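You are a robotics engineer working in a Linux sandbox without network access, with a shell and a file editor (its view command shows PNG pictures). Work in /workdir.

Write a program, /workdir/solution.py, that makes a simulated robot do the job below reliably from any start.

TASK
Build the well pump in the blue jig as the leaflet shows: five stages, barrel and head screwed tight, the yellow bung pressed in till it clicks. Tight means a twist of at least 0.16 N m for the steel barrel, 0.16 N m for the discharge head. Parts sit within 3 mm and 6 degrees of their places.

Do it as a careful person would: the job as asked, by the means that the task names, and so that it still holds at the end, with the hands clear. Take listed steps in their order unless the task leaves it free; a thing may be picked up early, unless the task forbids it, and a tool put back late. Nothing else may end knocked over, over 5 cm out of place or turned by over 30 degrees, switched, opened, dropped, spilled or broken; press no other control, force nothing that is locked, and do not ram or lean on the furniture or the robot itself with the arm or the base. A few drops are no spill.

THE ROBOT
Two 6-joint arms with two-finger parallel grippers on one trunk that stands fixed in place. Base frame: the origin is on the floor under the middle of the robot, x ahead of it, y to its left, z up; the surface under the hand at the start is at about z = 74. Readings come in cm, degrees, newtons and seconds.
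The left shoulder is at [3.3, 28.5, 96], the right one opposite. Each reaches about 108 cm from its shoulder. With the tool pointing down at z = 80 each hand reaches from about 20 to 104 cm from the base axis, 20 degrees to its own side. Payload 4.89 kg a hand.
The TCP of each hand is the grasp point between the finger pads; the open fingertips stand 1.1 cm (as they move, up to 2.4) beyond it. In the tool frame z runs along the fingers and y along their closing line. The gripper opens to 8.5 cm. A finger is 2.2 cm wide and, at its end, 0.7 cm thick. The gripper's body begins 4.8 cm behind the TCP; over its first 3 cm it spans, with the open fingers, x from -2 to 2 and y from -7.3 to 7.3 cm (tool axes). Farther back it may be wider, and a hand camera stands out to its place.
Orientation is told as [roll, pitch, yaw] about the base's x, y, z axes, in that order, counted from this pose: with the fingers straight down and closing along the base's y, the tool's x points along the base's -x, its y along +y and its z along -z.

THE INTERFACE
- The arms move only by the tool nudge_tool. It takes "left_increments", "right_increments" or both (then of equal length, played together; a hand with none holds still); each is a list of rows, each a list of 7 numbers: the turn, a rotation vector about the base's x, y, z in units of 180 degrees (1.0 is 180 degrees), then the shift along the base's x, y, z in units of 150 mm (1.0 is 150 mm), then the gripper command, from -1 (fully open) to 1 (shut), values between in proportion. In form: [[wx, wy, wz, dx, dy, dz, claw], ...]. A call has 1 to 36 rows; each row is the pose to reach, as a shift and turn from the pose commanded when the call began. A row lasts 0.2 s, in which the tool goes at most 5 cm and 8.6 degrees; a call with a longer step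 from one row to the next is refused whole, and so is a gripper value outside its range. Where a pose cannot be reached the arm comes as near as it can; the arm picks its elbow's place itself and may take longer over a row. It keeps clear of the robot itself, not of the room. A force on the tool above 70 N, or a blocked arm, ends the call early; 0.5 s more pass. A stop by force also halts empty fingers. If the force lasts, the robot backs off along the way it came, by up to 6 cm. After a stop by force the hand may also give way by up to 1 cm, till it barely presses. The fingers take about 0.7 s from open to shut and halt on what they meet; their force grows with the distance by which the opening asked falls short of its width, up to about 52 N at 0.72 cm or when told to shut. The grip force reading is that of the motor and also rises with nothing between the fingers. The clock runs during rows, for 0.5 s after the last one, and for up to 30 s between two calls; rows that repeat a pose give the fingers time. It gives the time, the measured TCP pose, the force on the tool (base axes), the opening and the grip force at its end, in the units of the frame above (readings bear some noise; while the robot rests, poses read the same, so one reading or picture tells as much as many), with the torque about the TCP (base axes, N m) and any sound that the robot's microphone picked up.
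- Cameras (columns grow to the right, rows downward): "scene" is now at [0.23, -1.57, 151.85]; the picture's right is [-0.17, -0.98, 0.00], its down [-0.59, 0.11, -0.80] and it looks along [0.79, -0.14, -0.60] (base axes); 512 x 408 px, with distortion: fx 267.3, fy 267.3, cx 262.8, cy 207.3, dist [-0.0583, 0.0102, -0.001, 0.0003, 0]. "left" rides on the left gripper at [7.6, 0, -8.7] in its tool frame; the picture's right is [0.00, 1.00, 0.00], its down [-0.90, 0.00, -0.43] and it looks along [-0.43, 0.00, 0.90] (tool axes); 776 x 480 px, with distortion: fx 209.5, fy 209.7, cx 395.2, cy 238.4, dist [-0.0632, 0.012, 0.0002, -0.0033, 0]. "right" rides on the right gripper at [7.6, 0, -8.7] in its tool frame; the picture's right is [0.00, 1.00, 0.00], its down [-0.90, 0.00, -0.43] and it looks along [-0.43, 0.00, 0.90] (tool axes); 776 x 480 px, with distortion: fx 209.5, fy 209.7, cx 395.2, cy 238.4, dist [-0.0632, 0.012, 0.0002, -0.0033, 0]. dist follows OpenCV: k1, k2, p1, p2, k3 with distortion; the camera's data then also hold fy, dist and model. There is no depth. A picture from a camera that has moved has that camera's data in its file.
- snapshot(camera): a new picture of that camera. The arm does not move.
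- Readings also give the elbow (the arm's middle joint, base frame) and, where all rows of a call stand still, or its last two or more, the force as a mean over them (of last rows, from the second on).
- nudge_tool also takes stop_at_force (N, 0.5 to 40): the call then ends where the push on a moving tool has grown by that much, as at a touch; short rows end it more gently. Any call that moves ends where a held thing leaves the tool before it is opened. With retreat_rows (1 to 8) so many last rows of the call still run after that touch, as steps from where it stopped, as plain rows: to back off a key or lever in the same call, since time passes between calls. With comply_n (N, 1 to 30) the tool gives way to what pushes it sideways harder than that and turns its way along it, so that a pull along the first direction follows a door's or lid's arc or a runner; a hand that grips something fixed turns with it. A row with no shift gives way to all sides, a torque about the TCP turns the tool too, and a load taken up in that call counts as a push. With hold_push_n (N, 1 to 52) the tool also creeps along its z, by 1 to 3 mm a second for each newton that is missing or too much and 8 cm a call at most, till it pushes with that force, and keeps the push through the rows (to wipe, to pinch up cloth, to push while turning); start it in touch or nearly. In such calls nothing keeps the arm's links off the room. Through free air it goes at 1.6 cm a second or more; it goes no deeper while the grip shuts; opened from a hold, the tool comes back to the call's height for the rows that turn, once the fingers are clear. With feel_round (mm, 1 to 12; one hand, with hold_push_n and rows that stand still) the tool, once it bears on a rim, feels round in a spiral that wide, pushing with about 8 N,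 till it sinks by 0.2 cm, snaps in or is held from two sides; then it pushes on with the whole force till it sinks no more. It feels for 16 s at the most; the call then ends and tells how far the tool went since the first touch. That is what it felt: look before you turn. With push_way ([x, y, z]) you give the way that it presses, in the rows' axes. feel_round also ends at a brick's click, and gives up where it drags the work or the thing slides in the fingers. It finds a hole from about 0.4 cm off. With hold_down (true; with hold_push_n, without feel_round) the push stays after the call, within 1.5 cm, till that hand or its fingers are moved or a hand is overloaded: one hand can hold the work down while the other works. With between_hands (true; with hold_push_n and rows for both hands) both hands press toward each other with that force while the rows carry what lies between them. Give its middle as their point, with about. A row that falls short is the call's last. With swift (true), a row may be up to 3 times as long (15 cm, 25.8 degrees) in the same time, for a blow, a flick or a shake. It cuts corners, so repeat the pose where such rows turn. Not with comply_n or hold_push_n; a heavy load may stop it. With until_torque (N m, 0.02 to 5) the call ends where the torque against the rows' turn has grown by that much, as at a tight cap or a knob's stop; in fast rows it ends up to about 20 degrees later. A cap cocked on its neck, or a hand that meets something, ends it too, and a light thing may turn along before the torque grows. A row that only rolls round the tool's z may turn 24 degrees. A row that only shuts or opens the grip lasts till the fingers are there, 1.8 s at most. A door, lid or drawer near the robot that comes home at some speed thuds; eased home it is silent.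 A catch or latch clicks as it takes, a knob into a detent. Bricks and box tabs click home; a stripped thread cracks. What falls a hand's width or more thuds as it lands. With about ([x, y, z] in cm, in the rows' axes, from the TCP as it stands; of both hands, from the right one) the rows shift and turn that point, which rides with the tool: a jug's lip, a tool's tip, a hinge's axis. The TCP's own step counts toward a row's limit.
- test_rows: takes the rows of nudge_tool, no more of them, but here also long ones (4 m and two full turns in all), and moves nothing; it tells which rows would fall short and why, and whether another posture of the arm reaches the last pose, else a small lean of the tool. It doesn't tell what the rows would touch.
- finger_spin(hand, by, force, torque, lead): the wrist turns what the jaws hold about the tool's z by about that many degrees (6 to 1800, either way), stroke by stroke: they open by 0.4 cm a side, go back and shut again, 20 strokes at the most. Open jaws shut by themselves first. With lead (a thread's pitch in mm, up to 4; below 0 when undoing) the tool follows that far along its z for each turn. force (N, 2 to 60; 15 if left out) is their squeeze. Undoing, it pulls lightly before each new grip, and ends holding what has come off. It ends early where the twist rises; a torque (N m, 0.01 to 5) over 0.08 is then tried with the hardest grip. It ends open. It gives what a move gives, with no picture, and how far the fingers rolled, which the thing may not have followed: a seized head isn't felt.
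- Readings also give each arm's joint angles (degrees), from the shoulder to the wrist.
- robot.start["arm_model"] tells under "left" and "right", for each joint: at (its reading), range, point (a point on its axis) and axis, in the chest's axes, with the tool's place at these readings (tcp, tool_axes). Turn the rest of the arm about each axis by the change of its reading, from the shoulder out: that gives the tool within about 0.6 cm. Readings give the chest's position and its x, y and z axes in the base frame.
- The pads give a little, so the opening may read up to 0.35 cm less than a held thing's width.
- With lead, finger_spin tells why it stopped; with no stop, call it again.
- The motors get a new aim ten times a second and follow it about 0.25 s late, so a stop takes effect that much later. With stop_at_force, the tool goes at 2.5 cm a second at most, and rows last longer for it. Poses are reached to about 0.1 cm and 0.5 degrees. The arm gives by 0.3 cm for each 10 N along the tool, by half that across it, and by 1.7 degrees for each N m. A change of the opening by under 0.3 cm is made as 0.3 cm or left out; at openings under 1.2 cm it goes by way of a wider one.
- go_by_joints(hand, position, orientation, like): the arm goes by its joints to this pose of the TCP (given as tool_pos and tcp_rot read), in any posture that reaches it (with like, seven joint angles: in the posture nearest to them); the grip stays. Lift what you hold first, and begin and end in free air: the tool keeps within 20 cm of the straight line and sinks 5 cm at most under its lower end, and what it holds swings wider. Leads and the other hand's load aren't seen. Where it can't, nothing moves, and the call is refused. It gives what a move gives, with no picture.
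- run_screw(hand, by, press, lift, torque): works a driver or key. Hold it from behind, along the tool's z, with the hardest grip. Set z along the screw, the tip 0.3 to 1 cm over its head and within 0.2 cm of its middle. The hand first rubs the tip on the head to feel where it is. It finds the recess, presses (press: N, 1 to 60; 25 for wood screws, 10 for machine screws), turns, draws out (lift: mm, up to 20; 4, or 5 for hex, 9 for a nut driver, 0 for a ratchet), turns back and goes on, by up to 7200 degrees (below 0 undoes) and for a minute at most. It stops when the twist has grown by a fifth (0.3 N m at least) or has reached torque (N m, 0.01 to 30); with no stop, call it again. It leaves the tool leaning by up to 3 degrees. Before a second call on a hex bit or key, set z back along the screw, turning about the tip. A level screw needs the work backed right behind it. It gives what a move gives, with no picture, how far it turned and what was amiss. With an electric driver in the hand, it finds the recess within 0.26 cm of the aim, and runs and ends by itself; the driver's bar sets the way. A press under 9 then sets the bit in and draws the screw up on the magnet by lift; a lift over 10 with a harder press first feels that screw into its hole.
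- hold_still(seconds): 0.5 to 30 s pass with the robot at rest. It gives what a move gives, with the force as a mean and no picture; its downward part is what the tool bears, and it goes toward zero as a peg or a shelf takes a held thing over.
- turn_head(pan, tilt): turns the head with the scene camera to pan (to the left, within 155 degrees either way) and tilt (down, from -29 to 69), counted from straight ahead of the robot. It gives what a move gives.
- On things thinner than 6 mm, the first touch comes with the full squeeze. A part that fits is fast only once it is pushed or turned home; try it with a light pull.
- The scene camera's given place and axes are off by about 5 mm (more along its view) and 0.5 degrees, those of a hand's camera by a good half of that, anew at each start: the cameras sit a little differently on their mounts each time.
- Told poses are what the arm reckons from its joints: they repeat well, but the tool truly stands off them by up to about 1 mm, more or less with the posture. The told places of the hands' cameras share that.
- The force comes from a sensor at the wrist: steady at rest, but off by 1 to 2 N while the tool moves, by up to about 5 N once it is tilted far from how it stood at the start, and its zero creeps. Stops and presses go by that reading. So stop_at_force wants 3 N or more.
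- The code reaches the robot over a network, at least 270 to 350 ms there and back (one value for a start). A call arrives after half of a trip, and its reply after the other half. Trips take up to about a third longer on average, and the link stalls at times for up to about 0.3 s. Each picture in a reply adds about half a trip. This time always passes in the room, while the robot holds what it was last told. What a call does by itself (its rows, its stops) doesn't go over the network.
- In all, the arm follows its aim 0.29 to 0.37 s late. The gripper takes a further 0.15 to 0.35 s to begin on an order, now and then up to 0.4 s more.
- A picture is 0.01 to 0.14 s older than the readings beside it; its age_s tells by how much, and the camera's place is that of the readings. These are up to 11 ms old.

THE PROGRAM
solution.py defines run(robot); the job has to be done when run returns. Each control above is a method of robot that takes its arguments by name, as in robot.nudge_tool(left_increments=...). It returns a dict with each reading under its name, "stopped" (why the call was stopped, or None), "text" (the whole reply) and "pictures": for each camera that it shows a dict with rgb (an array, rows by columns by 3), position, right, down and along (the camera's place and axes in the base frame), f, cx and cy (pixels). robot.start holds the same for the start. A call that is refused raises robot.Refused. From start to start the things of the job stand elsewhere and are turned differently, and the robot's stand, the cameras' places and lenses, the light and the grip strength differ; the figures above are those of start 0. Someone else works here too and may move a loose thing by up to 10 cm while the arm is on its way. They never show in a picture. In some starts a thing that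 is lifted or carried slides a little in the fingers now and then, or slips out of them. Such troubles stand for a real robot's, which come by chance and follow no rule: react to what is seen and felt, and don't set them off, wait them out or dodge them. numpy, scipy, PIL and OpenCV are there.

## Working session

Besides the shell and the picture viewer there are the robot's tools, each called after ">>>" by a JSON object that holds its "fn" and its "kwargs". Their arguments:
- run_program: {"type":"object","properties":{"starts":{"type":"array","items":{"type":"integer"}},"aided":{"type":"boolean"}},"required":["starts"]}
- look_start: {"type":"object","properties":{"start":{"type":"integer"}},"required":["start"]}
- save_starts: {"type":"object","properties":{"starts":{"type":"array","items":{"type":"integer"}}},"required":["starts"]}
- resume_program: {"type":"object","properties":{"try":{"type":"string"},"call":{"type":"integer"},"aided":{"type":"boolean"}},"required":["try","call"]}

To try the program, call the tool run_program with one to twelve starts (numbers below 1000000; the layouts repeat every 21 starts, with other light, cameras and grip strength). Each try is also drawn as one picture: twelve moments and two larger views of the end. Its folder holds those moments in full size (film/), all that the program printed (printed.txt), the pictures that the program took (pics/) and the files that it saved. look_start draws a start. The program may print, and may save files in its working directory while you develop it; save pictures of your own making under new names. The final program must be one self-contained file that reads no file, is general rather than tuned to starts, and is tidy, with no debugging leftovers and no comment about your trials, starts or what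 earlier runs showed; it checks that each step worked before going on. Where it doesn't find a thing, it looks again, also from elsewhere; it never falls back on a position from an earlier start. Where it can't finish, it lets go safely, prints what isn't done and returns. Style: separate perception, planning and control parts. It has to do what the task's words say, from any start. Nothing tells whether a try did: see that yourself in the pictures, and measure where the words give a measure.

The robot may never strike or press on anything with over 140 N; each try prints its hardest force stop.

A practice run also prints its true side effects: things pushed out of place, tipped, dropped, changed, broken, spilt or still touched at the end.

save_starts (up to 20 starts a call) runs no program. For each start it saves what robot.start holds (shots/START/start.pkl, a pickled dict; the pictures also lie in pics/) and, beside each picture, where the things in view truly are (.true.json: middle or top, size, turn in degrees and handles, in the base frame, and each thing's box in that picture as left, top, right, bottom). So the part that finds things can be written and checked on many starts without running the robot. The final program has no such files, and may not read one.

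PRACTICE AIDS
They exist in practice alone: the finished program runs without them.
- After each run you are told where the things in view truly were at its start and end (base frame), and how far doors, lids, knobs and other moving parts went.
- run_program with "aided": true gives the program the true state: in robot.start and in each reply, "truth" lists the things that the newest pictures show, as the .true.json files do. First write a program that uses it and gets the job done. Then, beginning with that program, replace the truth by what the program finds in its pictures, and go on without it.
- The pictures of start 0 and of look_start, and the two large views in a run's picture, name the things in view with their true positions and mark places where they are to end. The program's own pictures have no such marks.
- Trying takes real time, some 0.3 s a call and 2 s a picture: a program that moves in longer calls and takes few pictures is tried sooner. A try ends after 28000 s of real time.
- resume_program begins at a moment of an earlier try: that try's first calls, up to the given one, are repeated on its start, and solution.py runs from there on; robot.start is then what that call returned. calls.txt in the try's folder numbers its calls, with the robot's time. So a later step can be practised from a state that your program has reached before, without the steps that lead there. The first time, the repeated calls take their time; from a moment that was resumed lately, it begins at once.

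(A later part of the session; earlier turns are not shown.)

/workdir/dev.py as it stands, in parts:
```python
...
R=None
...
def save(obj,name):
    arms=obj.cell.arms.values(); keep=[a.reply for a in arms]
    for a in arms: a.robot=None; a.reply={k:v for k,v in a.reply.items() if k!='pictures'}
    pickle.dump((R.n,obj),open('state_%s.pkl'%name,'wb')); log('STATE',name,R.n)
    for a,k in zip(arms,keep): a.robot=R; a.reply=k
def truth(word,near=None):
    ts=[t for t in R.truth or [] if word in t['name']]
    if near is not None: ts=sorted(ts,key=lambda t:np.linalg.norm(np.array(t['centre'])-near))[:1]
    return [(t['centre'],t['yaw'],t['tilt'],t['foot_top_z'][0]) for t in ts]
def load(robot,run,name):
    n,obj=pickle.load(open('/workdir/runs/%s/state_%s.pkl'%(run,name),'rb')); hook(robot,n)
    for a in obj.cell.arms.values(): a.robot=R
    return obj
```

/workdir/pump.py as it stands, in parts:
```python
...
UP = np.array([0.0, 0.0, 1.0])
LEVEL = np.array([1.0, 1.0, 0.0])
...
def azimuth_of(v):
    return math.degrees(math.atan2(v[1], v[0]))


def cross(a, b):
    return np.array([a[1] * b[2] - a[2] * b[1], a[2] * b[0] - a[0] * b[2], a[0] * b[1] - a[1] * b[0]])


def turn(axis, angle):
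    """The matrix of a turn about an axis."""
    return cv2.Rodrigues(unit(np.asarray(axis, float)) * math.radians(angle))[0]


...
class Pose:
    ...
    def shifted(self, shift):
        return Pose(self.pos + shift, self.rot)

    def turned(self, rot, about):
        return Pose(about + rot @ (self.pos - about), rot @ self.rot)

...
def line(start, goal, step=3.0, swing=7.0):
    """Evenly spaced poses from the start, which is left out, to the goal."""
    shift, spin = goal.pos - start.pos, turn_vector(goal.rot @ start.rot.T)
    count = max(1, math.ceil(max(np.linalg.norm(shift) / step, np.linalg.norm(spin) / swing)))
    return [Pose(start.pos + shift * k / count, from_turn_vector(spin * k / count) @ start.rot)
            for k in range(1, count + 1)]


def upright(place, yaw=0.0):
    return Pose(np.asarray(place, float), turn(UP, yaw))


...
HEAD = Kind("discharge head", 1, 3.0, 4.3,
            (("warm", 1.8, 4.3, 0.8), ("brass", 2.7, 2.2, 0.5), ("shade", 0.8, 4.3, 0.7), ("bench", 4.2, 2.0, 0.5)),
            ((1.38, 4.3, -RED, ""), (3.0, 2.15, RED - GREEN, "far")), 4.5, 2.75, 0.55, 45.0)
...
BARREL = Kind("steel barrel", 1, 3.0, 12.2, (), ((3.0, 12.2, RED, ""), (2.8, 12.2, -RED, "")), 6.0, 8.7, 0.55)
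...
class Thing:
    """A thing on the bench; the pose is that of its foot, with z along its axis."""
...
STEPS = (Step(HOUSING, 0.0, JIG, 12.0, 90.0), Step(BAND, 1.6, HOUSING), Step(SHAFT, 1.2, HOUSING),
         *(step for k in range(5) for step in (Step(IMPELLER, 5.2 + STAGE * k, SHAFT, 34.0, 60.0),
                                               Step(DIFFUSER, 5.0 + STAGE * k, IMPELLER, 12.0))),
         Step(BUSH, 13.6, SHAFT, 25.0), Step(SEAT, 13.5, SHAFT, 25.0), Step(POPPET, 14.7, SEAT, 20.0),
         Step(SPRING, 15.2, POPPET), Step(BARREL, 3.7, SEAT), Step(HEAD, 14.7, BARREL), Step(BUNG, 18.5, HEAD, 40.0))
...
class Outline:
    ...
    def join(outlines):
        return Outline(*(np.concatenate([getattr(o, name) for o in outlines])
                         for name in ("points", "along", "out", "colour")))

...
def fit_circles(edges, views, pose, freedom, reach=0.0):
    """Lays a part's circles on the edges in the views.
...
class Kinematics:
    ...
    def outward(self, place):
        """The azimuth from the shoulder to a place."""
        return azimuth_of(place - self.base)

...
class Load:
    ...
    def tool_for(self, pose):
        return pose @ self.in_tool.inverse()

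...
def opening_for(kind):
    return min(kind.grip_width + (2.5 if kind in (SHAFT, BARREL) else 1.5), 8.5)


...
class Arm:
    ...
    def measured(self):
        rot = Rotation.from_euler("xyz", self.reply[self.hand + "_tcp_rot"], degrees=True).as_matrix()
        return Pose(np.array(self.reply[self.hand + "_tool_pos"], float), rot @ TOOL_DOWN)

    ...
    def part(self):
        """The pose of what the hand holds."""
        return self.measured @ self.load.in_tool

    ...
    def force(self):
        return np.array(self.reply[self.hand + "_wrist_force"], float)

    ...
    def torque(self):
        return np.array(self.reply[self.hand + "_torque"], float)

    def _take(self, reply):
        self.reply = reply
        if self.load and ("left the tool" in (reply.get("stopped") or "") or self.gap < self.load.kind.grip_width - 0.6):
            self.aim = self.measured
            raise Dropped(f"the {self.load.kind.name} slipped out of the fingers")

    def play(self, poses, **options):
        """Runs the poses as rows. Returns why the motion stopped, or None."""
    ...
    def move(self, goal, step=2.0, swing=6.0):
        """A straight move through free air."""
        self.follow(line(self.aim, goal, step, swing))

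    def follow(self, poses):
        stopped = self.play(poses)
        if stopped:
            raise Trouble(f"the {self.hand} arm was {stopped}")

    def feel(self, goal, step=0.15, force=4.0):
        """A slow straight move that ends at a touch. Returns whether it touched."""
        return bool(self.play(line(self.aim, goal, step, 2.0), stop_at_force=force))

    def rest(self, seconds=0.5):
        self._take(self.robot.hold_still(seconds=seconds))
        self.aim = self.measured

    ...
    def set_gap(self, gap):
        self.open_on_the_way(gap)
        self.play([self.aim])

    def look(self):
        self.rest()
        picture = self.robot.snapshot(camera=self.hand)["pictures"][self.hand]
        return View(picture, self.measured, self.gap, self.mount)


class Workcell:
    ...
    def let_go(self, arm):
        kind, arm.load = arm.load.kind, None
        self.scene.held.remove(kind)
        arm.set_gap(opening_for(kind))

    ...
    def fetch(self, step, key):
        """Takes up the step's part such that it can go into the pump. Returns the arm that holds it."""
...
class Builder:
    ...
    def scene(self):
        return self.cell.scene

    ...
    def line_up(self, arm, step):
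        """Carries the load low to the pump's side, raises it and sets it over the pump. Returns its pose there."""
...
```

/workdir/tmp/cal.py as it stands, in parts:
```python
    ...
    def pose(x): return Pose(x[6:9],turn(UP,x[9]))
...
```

```bash
cd /workdir && cat > solution.py <<'E'
import sys; sys.path.insert(0,'/workdir')
from dev import *
import dev
def arc(start,axis,angle,step):
    n=max(1,math.ceil(abs(angle)/step))
    return [start.turned(turn(UP,angle*k/n),axis) for k in range(1,n+1)]
def twist(arm,axis):
    return arm.torque[2]+cross((arm.measured.pos-axis)/100,arm.force)[2]
def mtw(arm,axis,n=3):
    v=[]
    for _ in range(n): arm._take(arm.robot.hold_still(seconds=.5)); v.append(twist(arm,axis))
    return np.mean(v)
def height(arm,kind,axis,z):
    v=arm.look(); p,s=fit_circles(kind.edges[:2 if kind is BARREL else 1],[v],upright([*axis[:2],z]),[.5,.5,1,0,0,0],.4)
    p,s=fit_circles(kind.edges[:2 if kind is BARREL else 1],[v],p,[.5,.5,1,0,0,0],.2); return p.pos[2]
def screw(b,arm,kind,low,span,fast,push):
    axis=arm.part.pos; z=axis[2]
    def az(): return azimuth_of(arm.aim.axis)
    s=arm.play([arm.aim]*2+arc(arm.aim,axis,low-az(),2.5),hold_push_n=push,push_way=[0,0,-1],until_torque=0.3)
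    print('first',s,arm.part.pos,arm.force)
    b.cell.let_go(arm); arm.rest(); arm.move(arm.aim.shifted(UP*.01)); arm.rest(); base=arm.aim
    for k in range(32):
        arm.set_gap(kind.grip_width+1.3)
        arm.follow(arc(base.turned(turn(UP,az()-azimuth_of(base.axis)),axis),axis,low+span-az(),8))
        arm.set_gap(0); g=arm.gap
        s=arm.play(arc(arm.aim,axis,low-az(),6 if k<fast else 1.5),until_torque=0.25)
        if k>=fast or k%4==0 or s: z=height(arm,kind,axis,z); print(k,s and s[:60],'az %.0f gap %.2f tw %.2f z %.2f'%(az(),g,twist(arm,axis),z),arm.force)
        if s: break
    out=[]
    for j in range(14):
        t=mtw(arm,axis,2); out.append('%.1f:%.2f'%(azimuth_of(arm.measured.axis),t))
        if t>.55: break
        arm.play(arc(arm.aim,axis,-1.5,.5))
    print(' '.join(out)); arm.set_gap(kind.grip_width+1.3); print('open %.2f'%mtw(arm,axis)); z=height(arm,kind,axis,z); print('z',z)
    b.scene.pump.append(Thing(kind,upright(b.scene.jig.pose.pos*LEVEL+UP*z)))
    arm.set_gap(opening_for(kind)); arm.move(arm.aim.shifted(UP*4),1.0); arm.look(); print(truth(kind.name))
    return axis,base
def down(arm,over,zs,force):
    for z in zs:
        if arm.feel(arm.load.tool_for(over.shifted(UP*(z-over.pos[2]))),.1,force): break
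    arm.rest(); print('down',arm.part.pos,arm.force)
def run(robot):
    b=load(robot,'016_start0','barrel_down'); c=b.cell; R=dev.R; R.step=17
    screw(b,c.arms['right'],BARREL,40,66,12,5); save(b,'s17')
    R.step=18; step=STEPS[18]; arm=c.fetch(step,0.0); over=b.line_up(arm,step); b.over=over; save(b,'head_over'); print(arm.hand,over.pos,azimuth_of(arm.aim.axis),truth('head'))
    down(arm,over,[91.5,91,90.7,90.4,90.1,89.8,89.5],4); down(arm,over,[arm.part.pos[2]-1.2],10); save(b,'head_down')
    out=arm.kin.outward(over.pos)
    screw(b,arm,HEAD,out+15 if arm.hand=='right' else out-62,45,8,8); save(b,'s18')
    R.step=19; step=STEPS[19]; arm=c.fetch(step,0.0); over=b.line_up(arm,step); b.over=over; save(b,'bung_over'); print(arm.hand,over.pos,truth('bung'))
    down(arm,over,[94,93.5,93,92.5],4)
    for f in range(8):
        arm.play(line(arm.aim,arm.aim.shifted(-UP*.45),.1)); print(arm.part.pos,arm.force,[k for k in arm.reply if 'sound' in k],[l for l in arm.reply['text'].split('\n') if 'click' in l or 'sound' in l or 'hear' in l])
        if arm.force[2]>48: break
    c.let_go(arm); arm.move(arm.aim.shifted(UP*6),1.0); arm.look(); save(b,'s19'); print(truth('bung'),truth('head'),truth('barrel'))
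E
```

```text
(no output)
```

>>> {"fn": "resume_program", "kwargs": {"try": "016_start0", "call": 780, "aided": true}}

```text
start 0: the program ran to its end; ended at 2015 s after 349 calls; force stops 0; side effects: none; picture: runs/018_start0/film.png
truly, at the start (base frame, cm): suction housing middle [81.4, 21.5, 76.6], turned -124.0 degrees; strainer band middle [81.3, -25.9, 75.0], turned 156.0 degrees; pump shaft middle [94.5, 20.0, 81.4], turned -90.0 degrees; stage impeller middle [103.3, 24.0, 74.8], turned 178.0 degrees; stage diffuser middle [71.8, -13.0, 75.0], turned 26.0 degrees; stage impeller middle [87.4, 44.8, 74.8], turned -8.0 degrees; stage diffuser middle [66.6, -34.1, 75.0], turned -56.0 degrees; stage impeller middle [82.4, 33.4, 74.8], turned -172.0 degrees; stage diffuser middle [68.3, -46.3, 75.0], turned -163.0 degrees; stage impeller middle [91.2, -15.6, 74.8], turned 88.0 degrees; stage diffuser middle [68.8, -22.2, 75.0], turned -116.0 degrees; stage impeller middle [104.3, 34.7, 74.8], turned -39.0 degrees; stage diffuser middle [79.0, -36.2, 75.0], turned -157.0 degrees; bronze bush middle [74.6, 11.4, 74.7], turned 11.0 degrees; valve seat middle [74.5, 2.5, 75.0], turned -2.0 degrees; valve poppet middle [72.8, 32.6, 74.9], turned -143.0 degrees
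truly, at the end (base frame, cm): suction housing middle [86.0, -5.0, 77.6], turned -91.0 degrees; strainer band middle [86.1, -5.0, 77.6], turned 168.0 degrees; steel barrel middle [86.0, -5.0, 84.8], turned -115.0 degrees; discharge head middle [86.0, -5.0, 92.0], turned 87.0 degrees; transit bung middle [86.0, -5.0, 94.5], turned -4.0 degrees; well pump leaflet middle [112.5, -3.9, 87.3], turned -95.0 degrees
 gap 6.04 tw -0.09 z 79.08 [-3.3  2.3 -0.7]
4 None az 40 gap 6.00 tw -0.06 z 78.97 [-3.2  2.  -0.5]
8 None az 40 gap 5.92 tw -0.04 z 78.87 [-4.8  1.9 -0.9]
12 None az 40 gap 5.96 tw -0.04 z 78.78 [-3.6  0.7 -0.2]
13 None az 40 gap 5.96 tw -0.07 z 78.75 [-3.2  2.5 -0.1]
14 None az 40 gap 6.00 tw -0.08 z 78.72 [-3.5  1.5 -0.7]
15 stopped in row 5 (right hand): the torque grew by the amount az 50 gap 5.96 tw 0.00 z 78.68 [-2.2  1.4  0. ]
49.6:0.04 49.4:0.71
open -0.06
z 78.66044289339654
[([86.0, -5.0, 84.8], -115.0, 0, 78.7)]
right [85.95 -5.16 92.4 ] 65.0739110974684 [([86.0, -5.1, 94.6], 87.0, 0, 92.4)]
down [85.96 -5.2  90.24] [ 0.1  2.2 -2.5]
down [85.98 -5.14 90.22] [-0.2  1.8 -2.6]
first None [85.95 -5.14 90.22] [-0.1  2.2  4. ]
0 None az 39 gap 4.51 tw -0.02 z 90.39 [-1.   2.5  0.1]
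4 None az 40 gap 4.51 tw -0.03 z 90.33 [-1.   1.9 -0.1]
8 None az 39 gap 4.51 tw 0.02 z 90.25 [-1.3  1.1 -0.6]
9 None az 39 gap 4.51 tw -0.05 z 90.24 [-2.3  1.  -0.7]
10 None az 40 gap 4.51 tw -0.06 z 90.19 [-1.8  1.3 -0.6]
11 None az 40 gap 4.51 tw -0.03 z 90.20 [-2.6  1.1 -0.3]
12 None az 40 gap 4.51 tw -0.02 z 90.15 [-1.3  2.6  0.3]
13 None az 39 gap 4.51 tw -0.04 z 90.15 [-2.4  1.1 -0.1]
14 None az 40 gap 4.51 tw -0.04 z 90.14 [-2.2  1.1 -0.9]
15 None az 40 gap 4.51 tw 0.00 z 90.08 [-2.9  1.2 -0.8]
16 None az 40 gap 4.51 tw -0.00 z 90.12 [-1.6  0.9 -0.5]
17 None az 40 gap 4.51 tw -0.02 z 90.09 [-3.   1.4 -0.5]
18 None az 40 gap 4.51 tw -0.00 z 90.06 [-1.4  0.7 -0.3]
19 None az 40 gap 4.51 tw -0.08 z 90.05 [-3.   2.2 -0.7]
20 None az 39 gap 4.51 tw -0.02 z 90.02 [-0.5  0.7 -0.7]
21 None az 40 gap 4.51 tw -0.06 z 89.98 [-2.3  1.2  0.1]
22 None az 40 gap 4.51 tw 0.05 z 89.94 [-3.   1.3 -1. ]
23 stopped in row 10 (right hand): the torque grew by the amoun az 72 gap 4.51 tw -0.04 z 89.96 [-1.3 -0.1 -0.3]
72.5:-0.01 71.5:0.22 69.9:0.31 68.5:0.30 67.0:0.38 65.6:0.32 64.0:0.30 63.0:0.58
open 0.07
z 89.95612844981144
[([86.0, -5.0, 92.0], 87.0, 0, 89.8)]
right [85.95 -5.13 94.76] [([86.0, -5.0, 95.9], -4.0, 0, 94.8)]
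down [85.95 -5.15 93.61] [0.2 0.6 0.8]
[85.98 -5.14 93.6 ] [-0.4  0.6  8.5] [] []
[85.99 -5.13 93.59] [-1.1  0.4 15. ] [] []
[86.   -5.14 93.58] [-1.7  0.1 21.4] [] []
[86.01 -5.12 93.57] [-2.6  0.5 29.2] [] []
[86.02 -5.11 93.46] [-5.2  0.9 34.7] [] ['heard: snap']
[86.   -5.08 93.46] [-3.6  1.1 42.2] [] []
[86.03 -5.1  93.44] [-3.8  1.2 48.9] [] []
[([86.0, -5.0, 94.5], -4.0, 0, 93.5)] [([86.0, -5.0, 92.0], 87.0, 0, 89.8)] [([86.0, -5.0, 84.8], -115.0, 0, 78.7)]
```

```bash
cd /workdir; grep '#' runs/018_start0/log.txt | cut -c1-400 | head
```

```text
   # 865 stopped in row 5 (right hand): the torque grew by the amount asked; the commanded pose is now the measured one
   # 1052 stopped in row 10 (right hand): the torque grew by the amount asked; the commanded pose is now the measured one
   # 1123 heard: snap
```

```bash
cd /workdir; ls -la --time-style=full-iso runs/018_start0 | sed -n '1,12p;$p'; grep -n -A14 '^86[2-4] t' runs/018_start0/log.txt | cut -c1-170 | tail -16; grep -A32 '^105[12] t' runs/018_start0/log.txt | cut -c1-170 | tail -22
```

```text
total 27036
drwxr-xr-x  4 agent agent    4096 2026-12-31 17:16:30.365637520 +0000 .
drwxr-xr-x 36 agent agent    4096 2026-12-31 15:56:12.793434323 +0000 ..
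-rw-r--r--  1 agent agent   26021 1970-01-01 00:00:00.000000000 +0000 calls.txt
drwxr-xr-x  2 agent agent    4096 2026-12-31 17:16:30.201637513 +0000 film
-rw-r--r--  1 agent agent 1411840 1970-01-01 00:00:00.000000000 +0000 film.png
-rw-r--r--  1 agent agent   34060 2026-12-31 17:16:03.586616467 +0000 log.txt
drwxr-xr-x  2 agent agent    4096 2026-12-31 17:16:03.518282918 +0000 pics
-rw-r--r--  1 agent agent    2560 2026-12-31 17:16:03.586616467 +0000 printed.txt
-rw-r--r--  1 agent agent    3431 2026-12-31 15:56:12.799346581 +0000 solution.py
-rw-r--r--  1 agent agent  990103 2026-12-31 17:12:35.549627616 +0000 state_bung_over.pkl
-rw-r--r--  1 agent agent  990111 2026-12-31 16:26:11.257116638 +0000 state_head_down.pkl
-rw-r--r--  1 agent agent  501543 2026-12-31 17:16:03.584992416 +0000 v1129.pkl
71:862 t1502 r screw n9 tcp [86.32 -5.73 89.73] az 106 off [0.02 0.01 0.03] F [0.4 0.2 1.5] T [-0.18 -0.03  0.09] gap 7.32 0.0 
72:863 t1505 r screw/set_gap n1 tcp [86.31 -5.73 89.74] az 106 off [0.01 0.01 0.04] F [-2.3  0.1  1.9] T [-0.17  0.02  0.07] gap 5.96 51.3 
73-   # 865 stopped in row 5 (right hand): the torque grew by the amount asked; the commanded pose is now the measured one
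74-865 t1516 r screw n45 tcp [85.64 -5.58 89.71] az 50 off [0.05 0.01 0.01] F [-1.9  1.3 -0.1] T [-0.08 -0.12  0.06] gap 5.96 51.2 STOP row 5 (
75-867 LOOK r screw/height F [-2.2  1.4  0. ] T [-0.08 -0.17  0.02] gap 5.96
76-870 t1522 r screw n3 tcp [85.63 -5.56 89.71] az 49 off [ 0.01 -0.    0.01] F [-3.7  0.3 -0.4] T [-0.03 -0.12  0.75] gap 5.96 51.7 
77-873 t1526 r screw/set_gap n1 tcp [85.66 -5.57 89.71] az 48 off [ 0.04 -0.01  0.01] F [ 0.   0.8 -0.4] T [-0.07 -0.04 -0.05] gap 7.32 0.1 
78-878 LOOK r screw/height F [-0.1  1.  -0.4] T [-0.08 -0.06 -0.06] gap 7.32
79-879 t1533 r screw/set_gap n1 tcp [85.66 -5.58 89.72] az 48 off [ 0.   -0.01  0.  ] F [-0.1  0.7 -0.5] T [-0.05 -0.06 -0.04] gap 8.52 0.1 
80-880 t1535 r screw/move n4 tcp [85.65 -5.59 93.72] az 48 off [-0.01 -0.02  0.  ] F [-0.7  0.2 -1. ] T [ 0.05 -0.15 -0.06] gap 8.52 0.0 
81-882 LOOK r screw F [-0.9  0.  -0.6] T [ 0.05 -0.17 -0.06] gap 8.52
82-STATE s17 882
83-883 t1539 r take/travel/go n1 tcp [85.67 -5.59 94.97] az 48 off [ 0.02  0.   -0.03] F [-0.6  0.9 -0.5] T [-0.07 -0.11 -0.08] gap 6.04 0.1 
84-884 t1541 r take/travel/go n4 tcp [ 79.19 -17.64  94.98] az 45 off [ 0.03 -0.01 -0.02] F [-0.7  1.  -0.2] T [-0.09 -0.11 -0.09] gap 6.04 0.2 
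85-885 t1542 r take/travel/go n3 tcp [ 79.21 -17.64  87.26] az 45 off [ 0.05 -0.01 -0.04] F [-1.   1.   0.1] T [-0.13 -0.13 -0.12] gap 6.04 0.1 
86-887 LOOK r fetch/take/sight F [-0.6  0.8 -0.2] T [-0.07 -0.12 -0.07] gap 6.04
1084 t1945 r screw/set_gap n1 tcp [85.58 -5.9  94.91] az 62 off [0. 0. 0.] F [ 0.6  0.1 -0.1] T [0.01 0.03 0.07] gap 6.08 0.0 
1085 t1946 r screw/move n4 tcp [85.53 -5.88 98.86] az 62 off [-0.05  0.02 -0.05] F [ 0.   1.  -0.8] T [-0.05 -0.04 -0.03] gap 6.08 0.1 
1087 LOOK r screw F [-0.4  1.  -0.7] T [-0.06 -0.1  -0.06] gap 6.08
STATE s18 1087
1088 t1951 r take/travel/go n1 tcp [ 85.57  -5.88 100.03] az 62 off [ 0.03 -0.01  0.03] F [ 0.2  0.1 -0.1] T [ 0.   -0.01  0.02] gap 3.48 0.1 
1089 t1954 r take/travel/go n13 tcp [ 86.6  -53.04 100.02] az 34 off [ 0.04 -0.    0.02] F [ 0.1  1.3 -0.9] T [-0.11 -0.05 -0.09] gap 3.48 0.0 
1090 t1956 r take/travel/go n5 tcp [ 86.63 -53.08  85.08] az 34 off [ 0.07 -0.04  0.08] F [-0.6  1.  -0.9] T [-0.06 -0.15 -0.08] gap 3.48 0.0 
1092 LOOK r fetch/take/sight F [-0.6  0.8 -0.7] T [-0.05 -0.13 -0.07] gap 3.48
1093 t1960 r grip/travel/go n2 tcp [ 88.38 -51.76  79.5 ] az 34 off [-0.04  0.02 -0.06] F [-0.5  0.3 -0.3] T [-0.01 -0.1  -0.04] gap 3.48 0.1 
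1095 LOOK r fetch/take/grip/sight F [-0.4  0.4 -0.3] T [-0.02 -0.1  -0.03] gap 3.48
1096 t1962 r take/grip/move n1 tcp [ 88.4  -51.76  79.6 ] az 34 off [0.01 0.03 0.04] F [ 0.1  0.6 -0.8] T [-0.02 -0.06 -0.02] gap 3.48 0.1 
1097 t1965 r fetch/take/grip/feel n6 tcp [ 88.46 -51.76  77.48] az 34 off [0.07 0.03 0.02] F [-0.4  0.6  0.1] T [-0.05 -0.07 -0.05] gap 3.48 0.0 
1098 t1966 r take/grip/shut/set_gap n1 tcp [ 88.45 -51.75  77.51] az 33 off [0.06 0.04 0.05] F [-0.3  1.6 -0.4] T [-0.11 -0.13 -0.11] gap 1.96 52.1 
1100 t1969 r take/grip/move n4 part [ 89.03 -51.37  76.47] az 33 off [-0.03 -0.02 -0.03] F [ 0.   1.  -1.4] T [-0.04 -0.12 -0.08] gap 1.96 51.7 
1102 LOOK r fetch/take/grip/check_hold F [ 0.   0.9 -1.3] T [-0.03 -0.12 -0.08] gap 1.96
1103 t1973 r line_up/travel/go n2 part [ 89.04 -51.33  79.47] az 33 off [-0.01 -0.01 -0.02] F [-0.6  1.  -1.4] T [-0.03 -0.18 -0.1 ] gap 1.96 51.6 
1104 t1976 r line_up/travel/go n10 part [ 81.67 -14.17  79.53] az 65 off [-0.03  0.01  0.04] F [-0.4  0.5  0.3] T [-0.09 -0.08 -0.02] gap 1.96 51.4 
1105 t1977 r line_up/travel/go n1 part [ 81.67 -14.16  78.3 ] az 65 off [-0.03  0.02  0.04] F [-0.1  0.3  0.7] T [-0.09 -0.03  0.02] gap 1.96 51.3 
1106 t1979 r line_up/travel/go n5 part [ 81.63 -14.19  95.27] az 65 off [-0.06 -0.01  0.01] F [ 0.6  0.4 -0.2] T [-0.04  0.03  0.04] gap 1.96 52.0 
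1108 LOOK r line_up/check_hold F [ 0.1  0.4 -0.7] T [ 0.01 -0.04  0.01] gap 1.96
1109 t1982 r line_up/move n3 part [83.89 -9.61 95.23] az 65 off [ 0.05 -0.04 -0.03] F [-0.2  0.4  0.1] T [-0.05 -0.06  0.  ] gap 1.96 51.8 
1111 LOOK r line_up/check_hold F [-0.1  0.4 -0.1] T [-0.05 -0.05  0.01] gap 1.96
```

View /workdir/runs/018_start0/film.png

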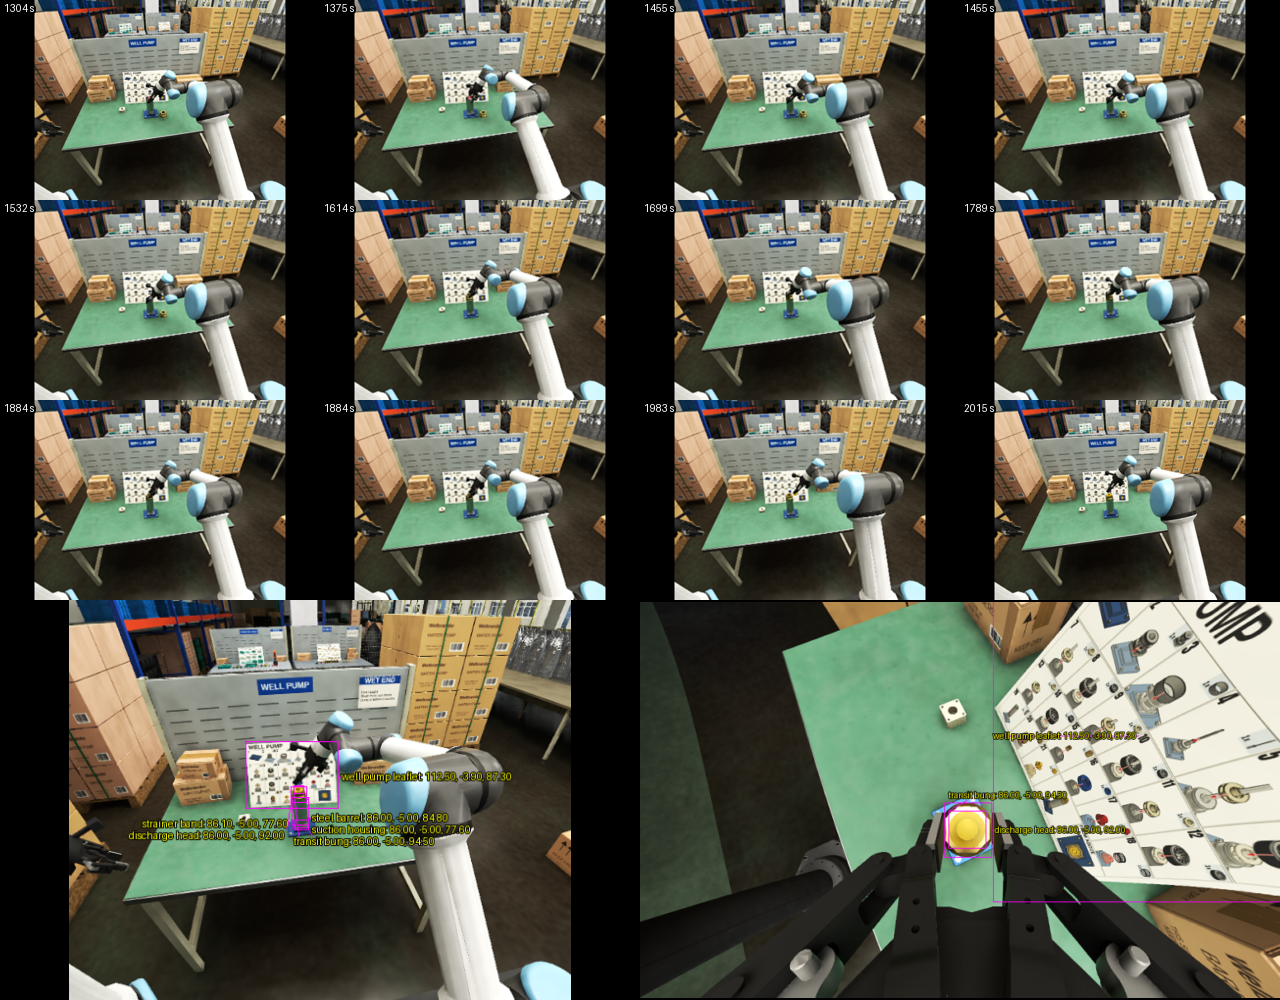

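```bash
cd /workdir && ls runs | tr '\n' ' '; echo; grep -v 'joints allow' runs/013_start5/log.txt | tail -14 | cut -c1-200; echo; grep -v 'joints allow' runs/010_start1/log.txt | tail -8 | cut -c1-200; grep -c . runs/014_start0/calls.txt; grep -h RESULT runs/014_start3/log.txt | cut -c1-190
```

```text
002_start1 003_start0 004_start0 005_start0 006_start0 007_start0 007_start1 007_start7 008_start2 008_start21 008_start28 008_start3 008_start4 008_start5 008_start6 008_start8 008_start9 009_start0 009_start1 010_start0 010_start1 011_start0 012_start0 013_start0 013_start2 013_start5 014_start0 014_start2 014_start3 014_start9 015_start0 016_start0 017_start0 018_start0 
143 LOOK r put F [-0.5 -0.8 -0.6] T [ 0.1  -0.04  0.03] gap 7.08
STATE band 143
144 t266 r travel/park/go n21 tcp [ 54.98 -48.    97.96] off [-0.02  0.   -0.04] F [ 0.1 -0.6  0.3] T [0.05 0.04 0.09] gap 7.08 0.1 
145 t268 l travel/go n1 tcp [55.05 48.04 99.91] off [ 0.05  0.04 -0.09] F [ 0.8 -1.4 -0.2] T [0.14 0.07 0.02] gap 3.52 0.0 
146 t272 l travel/go n14 tcp [93.46 25.41 99.95] off [ 0.03  0.   -0.05] F [ 0.8 -1.1  0.5] T [0.13 0.1  0.06] gap 3.52 0.1 
147 t273 l travel/go n3 tcp [93.48 25.38 93.4 ] off [ 0.05 -0.03 -0.08] F [ 1.2 -0.9  0.6] T [0.12 0.18 0.05] gap 3.52 0.1 
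149 LOOK l  F [ 1.1 -1.1  0.6] T [0.14 0.14 0.06] gap 3.52
150 t276 l move n1 tcp [93.75 25.5  93.36] off [ 0.06  0.04 -0.12] F [ 1.2 -1.5  0.2] T [0.15 0.13 0.07] gap 3.52 0.0 
151 t281 l feel n20 tcp [93.78 25.47 85.44] off [ 0.09  0.01 -0.04] F [ 0.6 -0.9  0.5] T [0.11 0.08 0.05] gap 3.52 0.0 
152 t283 l set_gap n1 tcp [93.78 25.47 85.44] off [ 0.09  0.01 -0.04] F [ 0.5 -0.8  0.9] T [0.08 0.1  0.02] gap 1.0 47.9 
154 LOOK l  F [ 0.4 -1.   0.6] T [0.08 0.07 0.04] gap 1.0
155 t288 l feel n10 part [94.51 25.05 78.37] off [ 0.04  0.   -0.07] F [ 0.4 -1.6 -1.8] T [0.17 0.02 0.09] gap 1.0 47.9 
156 t289 l put/travel/go n2 part [94.53 25.07 82.89] off [ 0.06  0.02 -0.07] F [ 0.9 -1.1 -1.6] T [0.12 0.1  0.04] gap 1.0 48.0 
157 t292 l put/travel/go n7 part [86.06  0.01 82.88] off [ 0.02 -0.02 -0.08] F [ 2.2 -1.7  0.5] T [ 0.21  0.27 -0.09] gap 0.0 35.3 STOP stopped in row 7 (left hand): the held thing left the tool; the 

93 t167 r put/fetch/move n1 tcp [87.77 -9.9  82.46] off [0.01 0.05 0.03] F [ 0.2 -0.5  0.6] T [0.05 0.03 0.13] gap 7.04 0.1 
94 t170 r put/fetch/feel n8 tcp [87.77 -9.89 79.22] off [ 0.01  0.06 -0.01] F [ 0.4 -0.5  0.6] T [0.04 0.08 0.14] gap 7.04 0.1 
95 t172 r put/fetch/set_gap n1 tcp [87.77 -9.89 79.24] off [0.01 0.06 0.01] F [ 1.1 -0.2  0.5] T [0.09 0.05 0.07] gap 5.47 59.7 
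97 LOOK r put/fetch F [-0.5  0.1  0.6] T [0.08 0.01 0.14] gap 5.47
98 t176 r put/fetch/move n3 part [88.11 -9.39 76.96] off [-0.02  0.07 -0.03] F [ 0.  -0.4 -5.2] T [0.06 0.03 0.09] gap 5.47 60.3 
99 t177 r put/travel/go n2 part [88.1  -9.43 82.75] off [-0.02  0.03 -0.01] F [ 0.1 -0.3 -5.4] T [0.04 0.01 0.07] gap 5.47 60.3 
100 t179 r put/travel/go n4 part [85.95  5.02 83.11] off [-0.06  0.02  0.35] F [ 0.1 -1.2 -0.2] T [ 0.17 -0.01  0.1 ] gap 5.07 2.4 
101 t180 r put/travel/go n2 part [85.99  4.99 82.49] off [-0.01 -0.01 -0.  ] F [ 0.2 -0.5 -0.1] T [0.06 0.02 0.12] gap 0.0 0.4 STOP stopped in row 1 (right hand): the held thing left the tool; the com
735
RESULT 0 sing l left -0.02 part [85.99 -0.14 74.98] 0 seen (array([85.99, -0.12, 74.94]), 0.4) [([86.0, 0.0, 77.6], 91.0, 0, 75.0)]
RESULT 1 band r left -0.01 part [86.07 -0.02 76.59] 10 seen (array([85.93,  0.01, 76.91]), 3.6) [([86.1, 0.0, 77.6], 91.0, 0, 76.6)]
RESULT 2 haft l left 0.02 part [85.95 -0.12 76.22] -68 seen (array([85.93, -0.08, 76.13]), 0.3) [([85.9, 0.0, 83.2], -127.0, 0, 76.2)]
RESULT 3 ller l left -0.11 part [86.04 -0.17 80.09] -8 seen (array([86.04, -0.14, 80.23]), 0.6) [([86.1, -0.1, 81.1], -127.0, 0, 80.2)]
RESULT 4 user r left -0.01 part [86.09 -0.03 79.99] 23 seen (array([86.07, -0.03, 79.93]), 1.2) [([86.1, 0.0, 81.0], -22.0, 0, 80.0)]
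RESULT 5 ller r left -0.04 part [86.11 -0.02 81.86] -8 seen (array([86.1 , -0.01, 81.87]), 1.3) [([86.1, 0.0, 81.1], -127.0, 0, 80.3)]
RESULT 6 user r left 0.00 part [86.1  -0.07 81.7 ] 13 seen (array([86.11, -0.03, 81.6 ]), 1.5) [([86.1, 0.0, 81.0], -22.0, 0, 80.0)]
RESULT 7 ller l left -0.10 part [86.12 -0.14 83.5 ] -8 seen (array([86.07, -0.09, 83.58]), 0.4) [([86.1, 0.0, 82.8], -10.0, 0, 82.0)]
RESULT 8 user l left -0.03 part [86.06 -0.16 83.37] -3 seen (array([86.07, -0.15, 83.28]), 0.2) [([86.1, -0.1, 82.7], 12.0, 0, 81.7)]
RESULT 9 ller l left -0.01 part [86.18 -0.11 85.29] -9 seen (array([86.09, -0.1 , 85.29]), 0.3) [([86.1, 0.0, 84.5], -7.0, 0, 83.7)]
RESULT 10 user r left 0.08 part [86.16  0.05 85.18] 24 seen (array([86.12,  0.03, 85.09]), 2.4) [([86.0, -0.1, 84.4], 169.0, 0, 83.4)]
RESULT 11 ller l left 0.17 part [86.2  -0.09 87.17] -129 seen (array([86.17, -0.11, 87.15]), 1.8) [([86.2, 0.0, 88.0], 172.0, 2, 87.1)]
RESULT 12 user r left 0.21 felt -0.08 part [86.1  -0.21 86.72] 15 seen (array([86.09, -0.23, 86.7 ]), 1.4) [([86.1, -0.2, 86.1], -87.0, 0, 85.1)]
RESULT 13 bush l left 0.03 part [86.15 -0.23 88.63] 2 seen (array([86.1 , -0.2 , 88.62]), 0.9) [([86.1, -0.1, 89.3], -98.0, 0, 88.6)]
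RESULT 14 seat l left -0.00 part [86.13 -0.1  88.5 ] -33 seen (array([86.12, -0.09, 88.42]), 0.3) [([86.1, 0.0, 89.5], -44.0, 0, 88.5)]
RESULT 15 ppet l left -0.01 part [86.11 -0.05 89.69] -8 seen (array([86.12, -0.07, 89.67]), 0.6) [([86.1, 0.1, 90.6], 44.0, 0, 89.7)]
RESULT 16 ring l left -0.03 part [86.1   0.01 90.17] -21 seen (array([86.02, -0.01, 89.39]), 2.5) []
```

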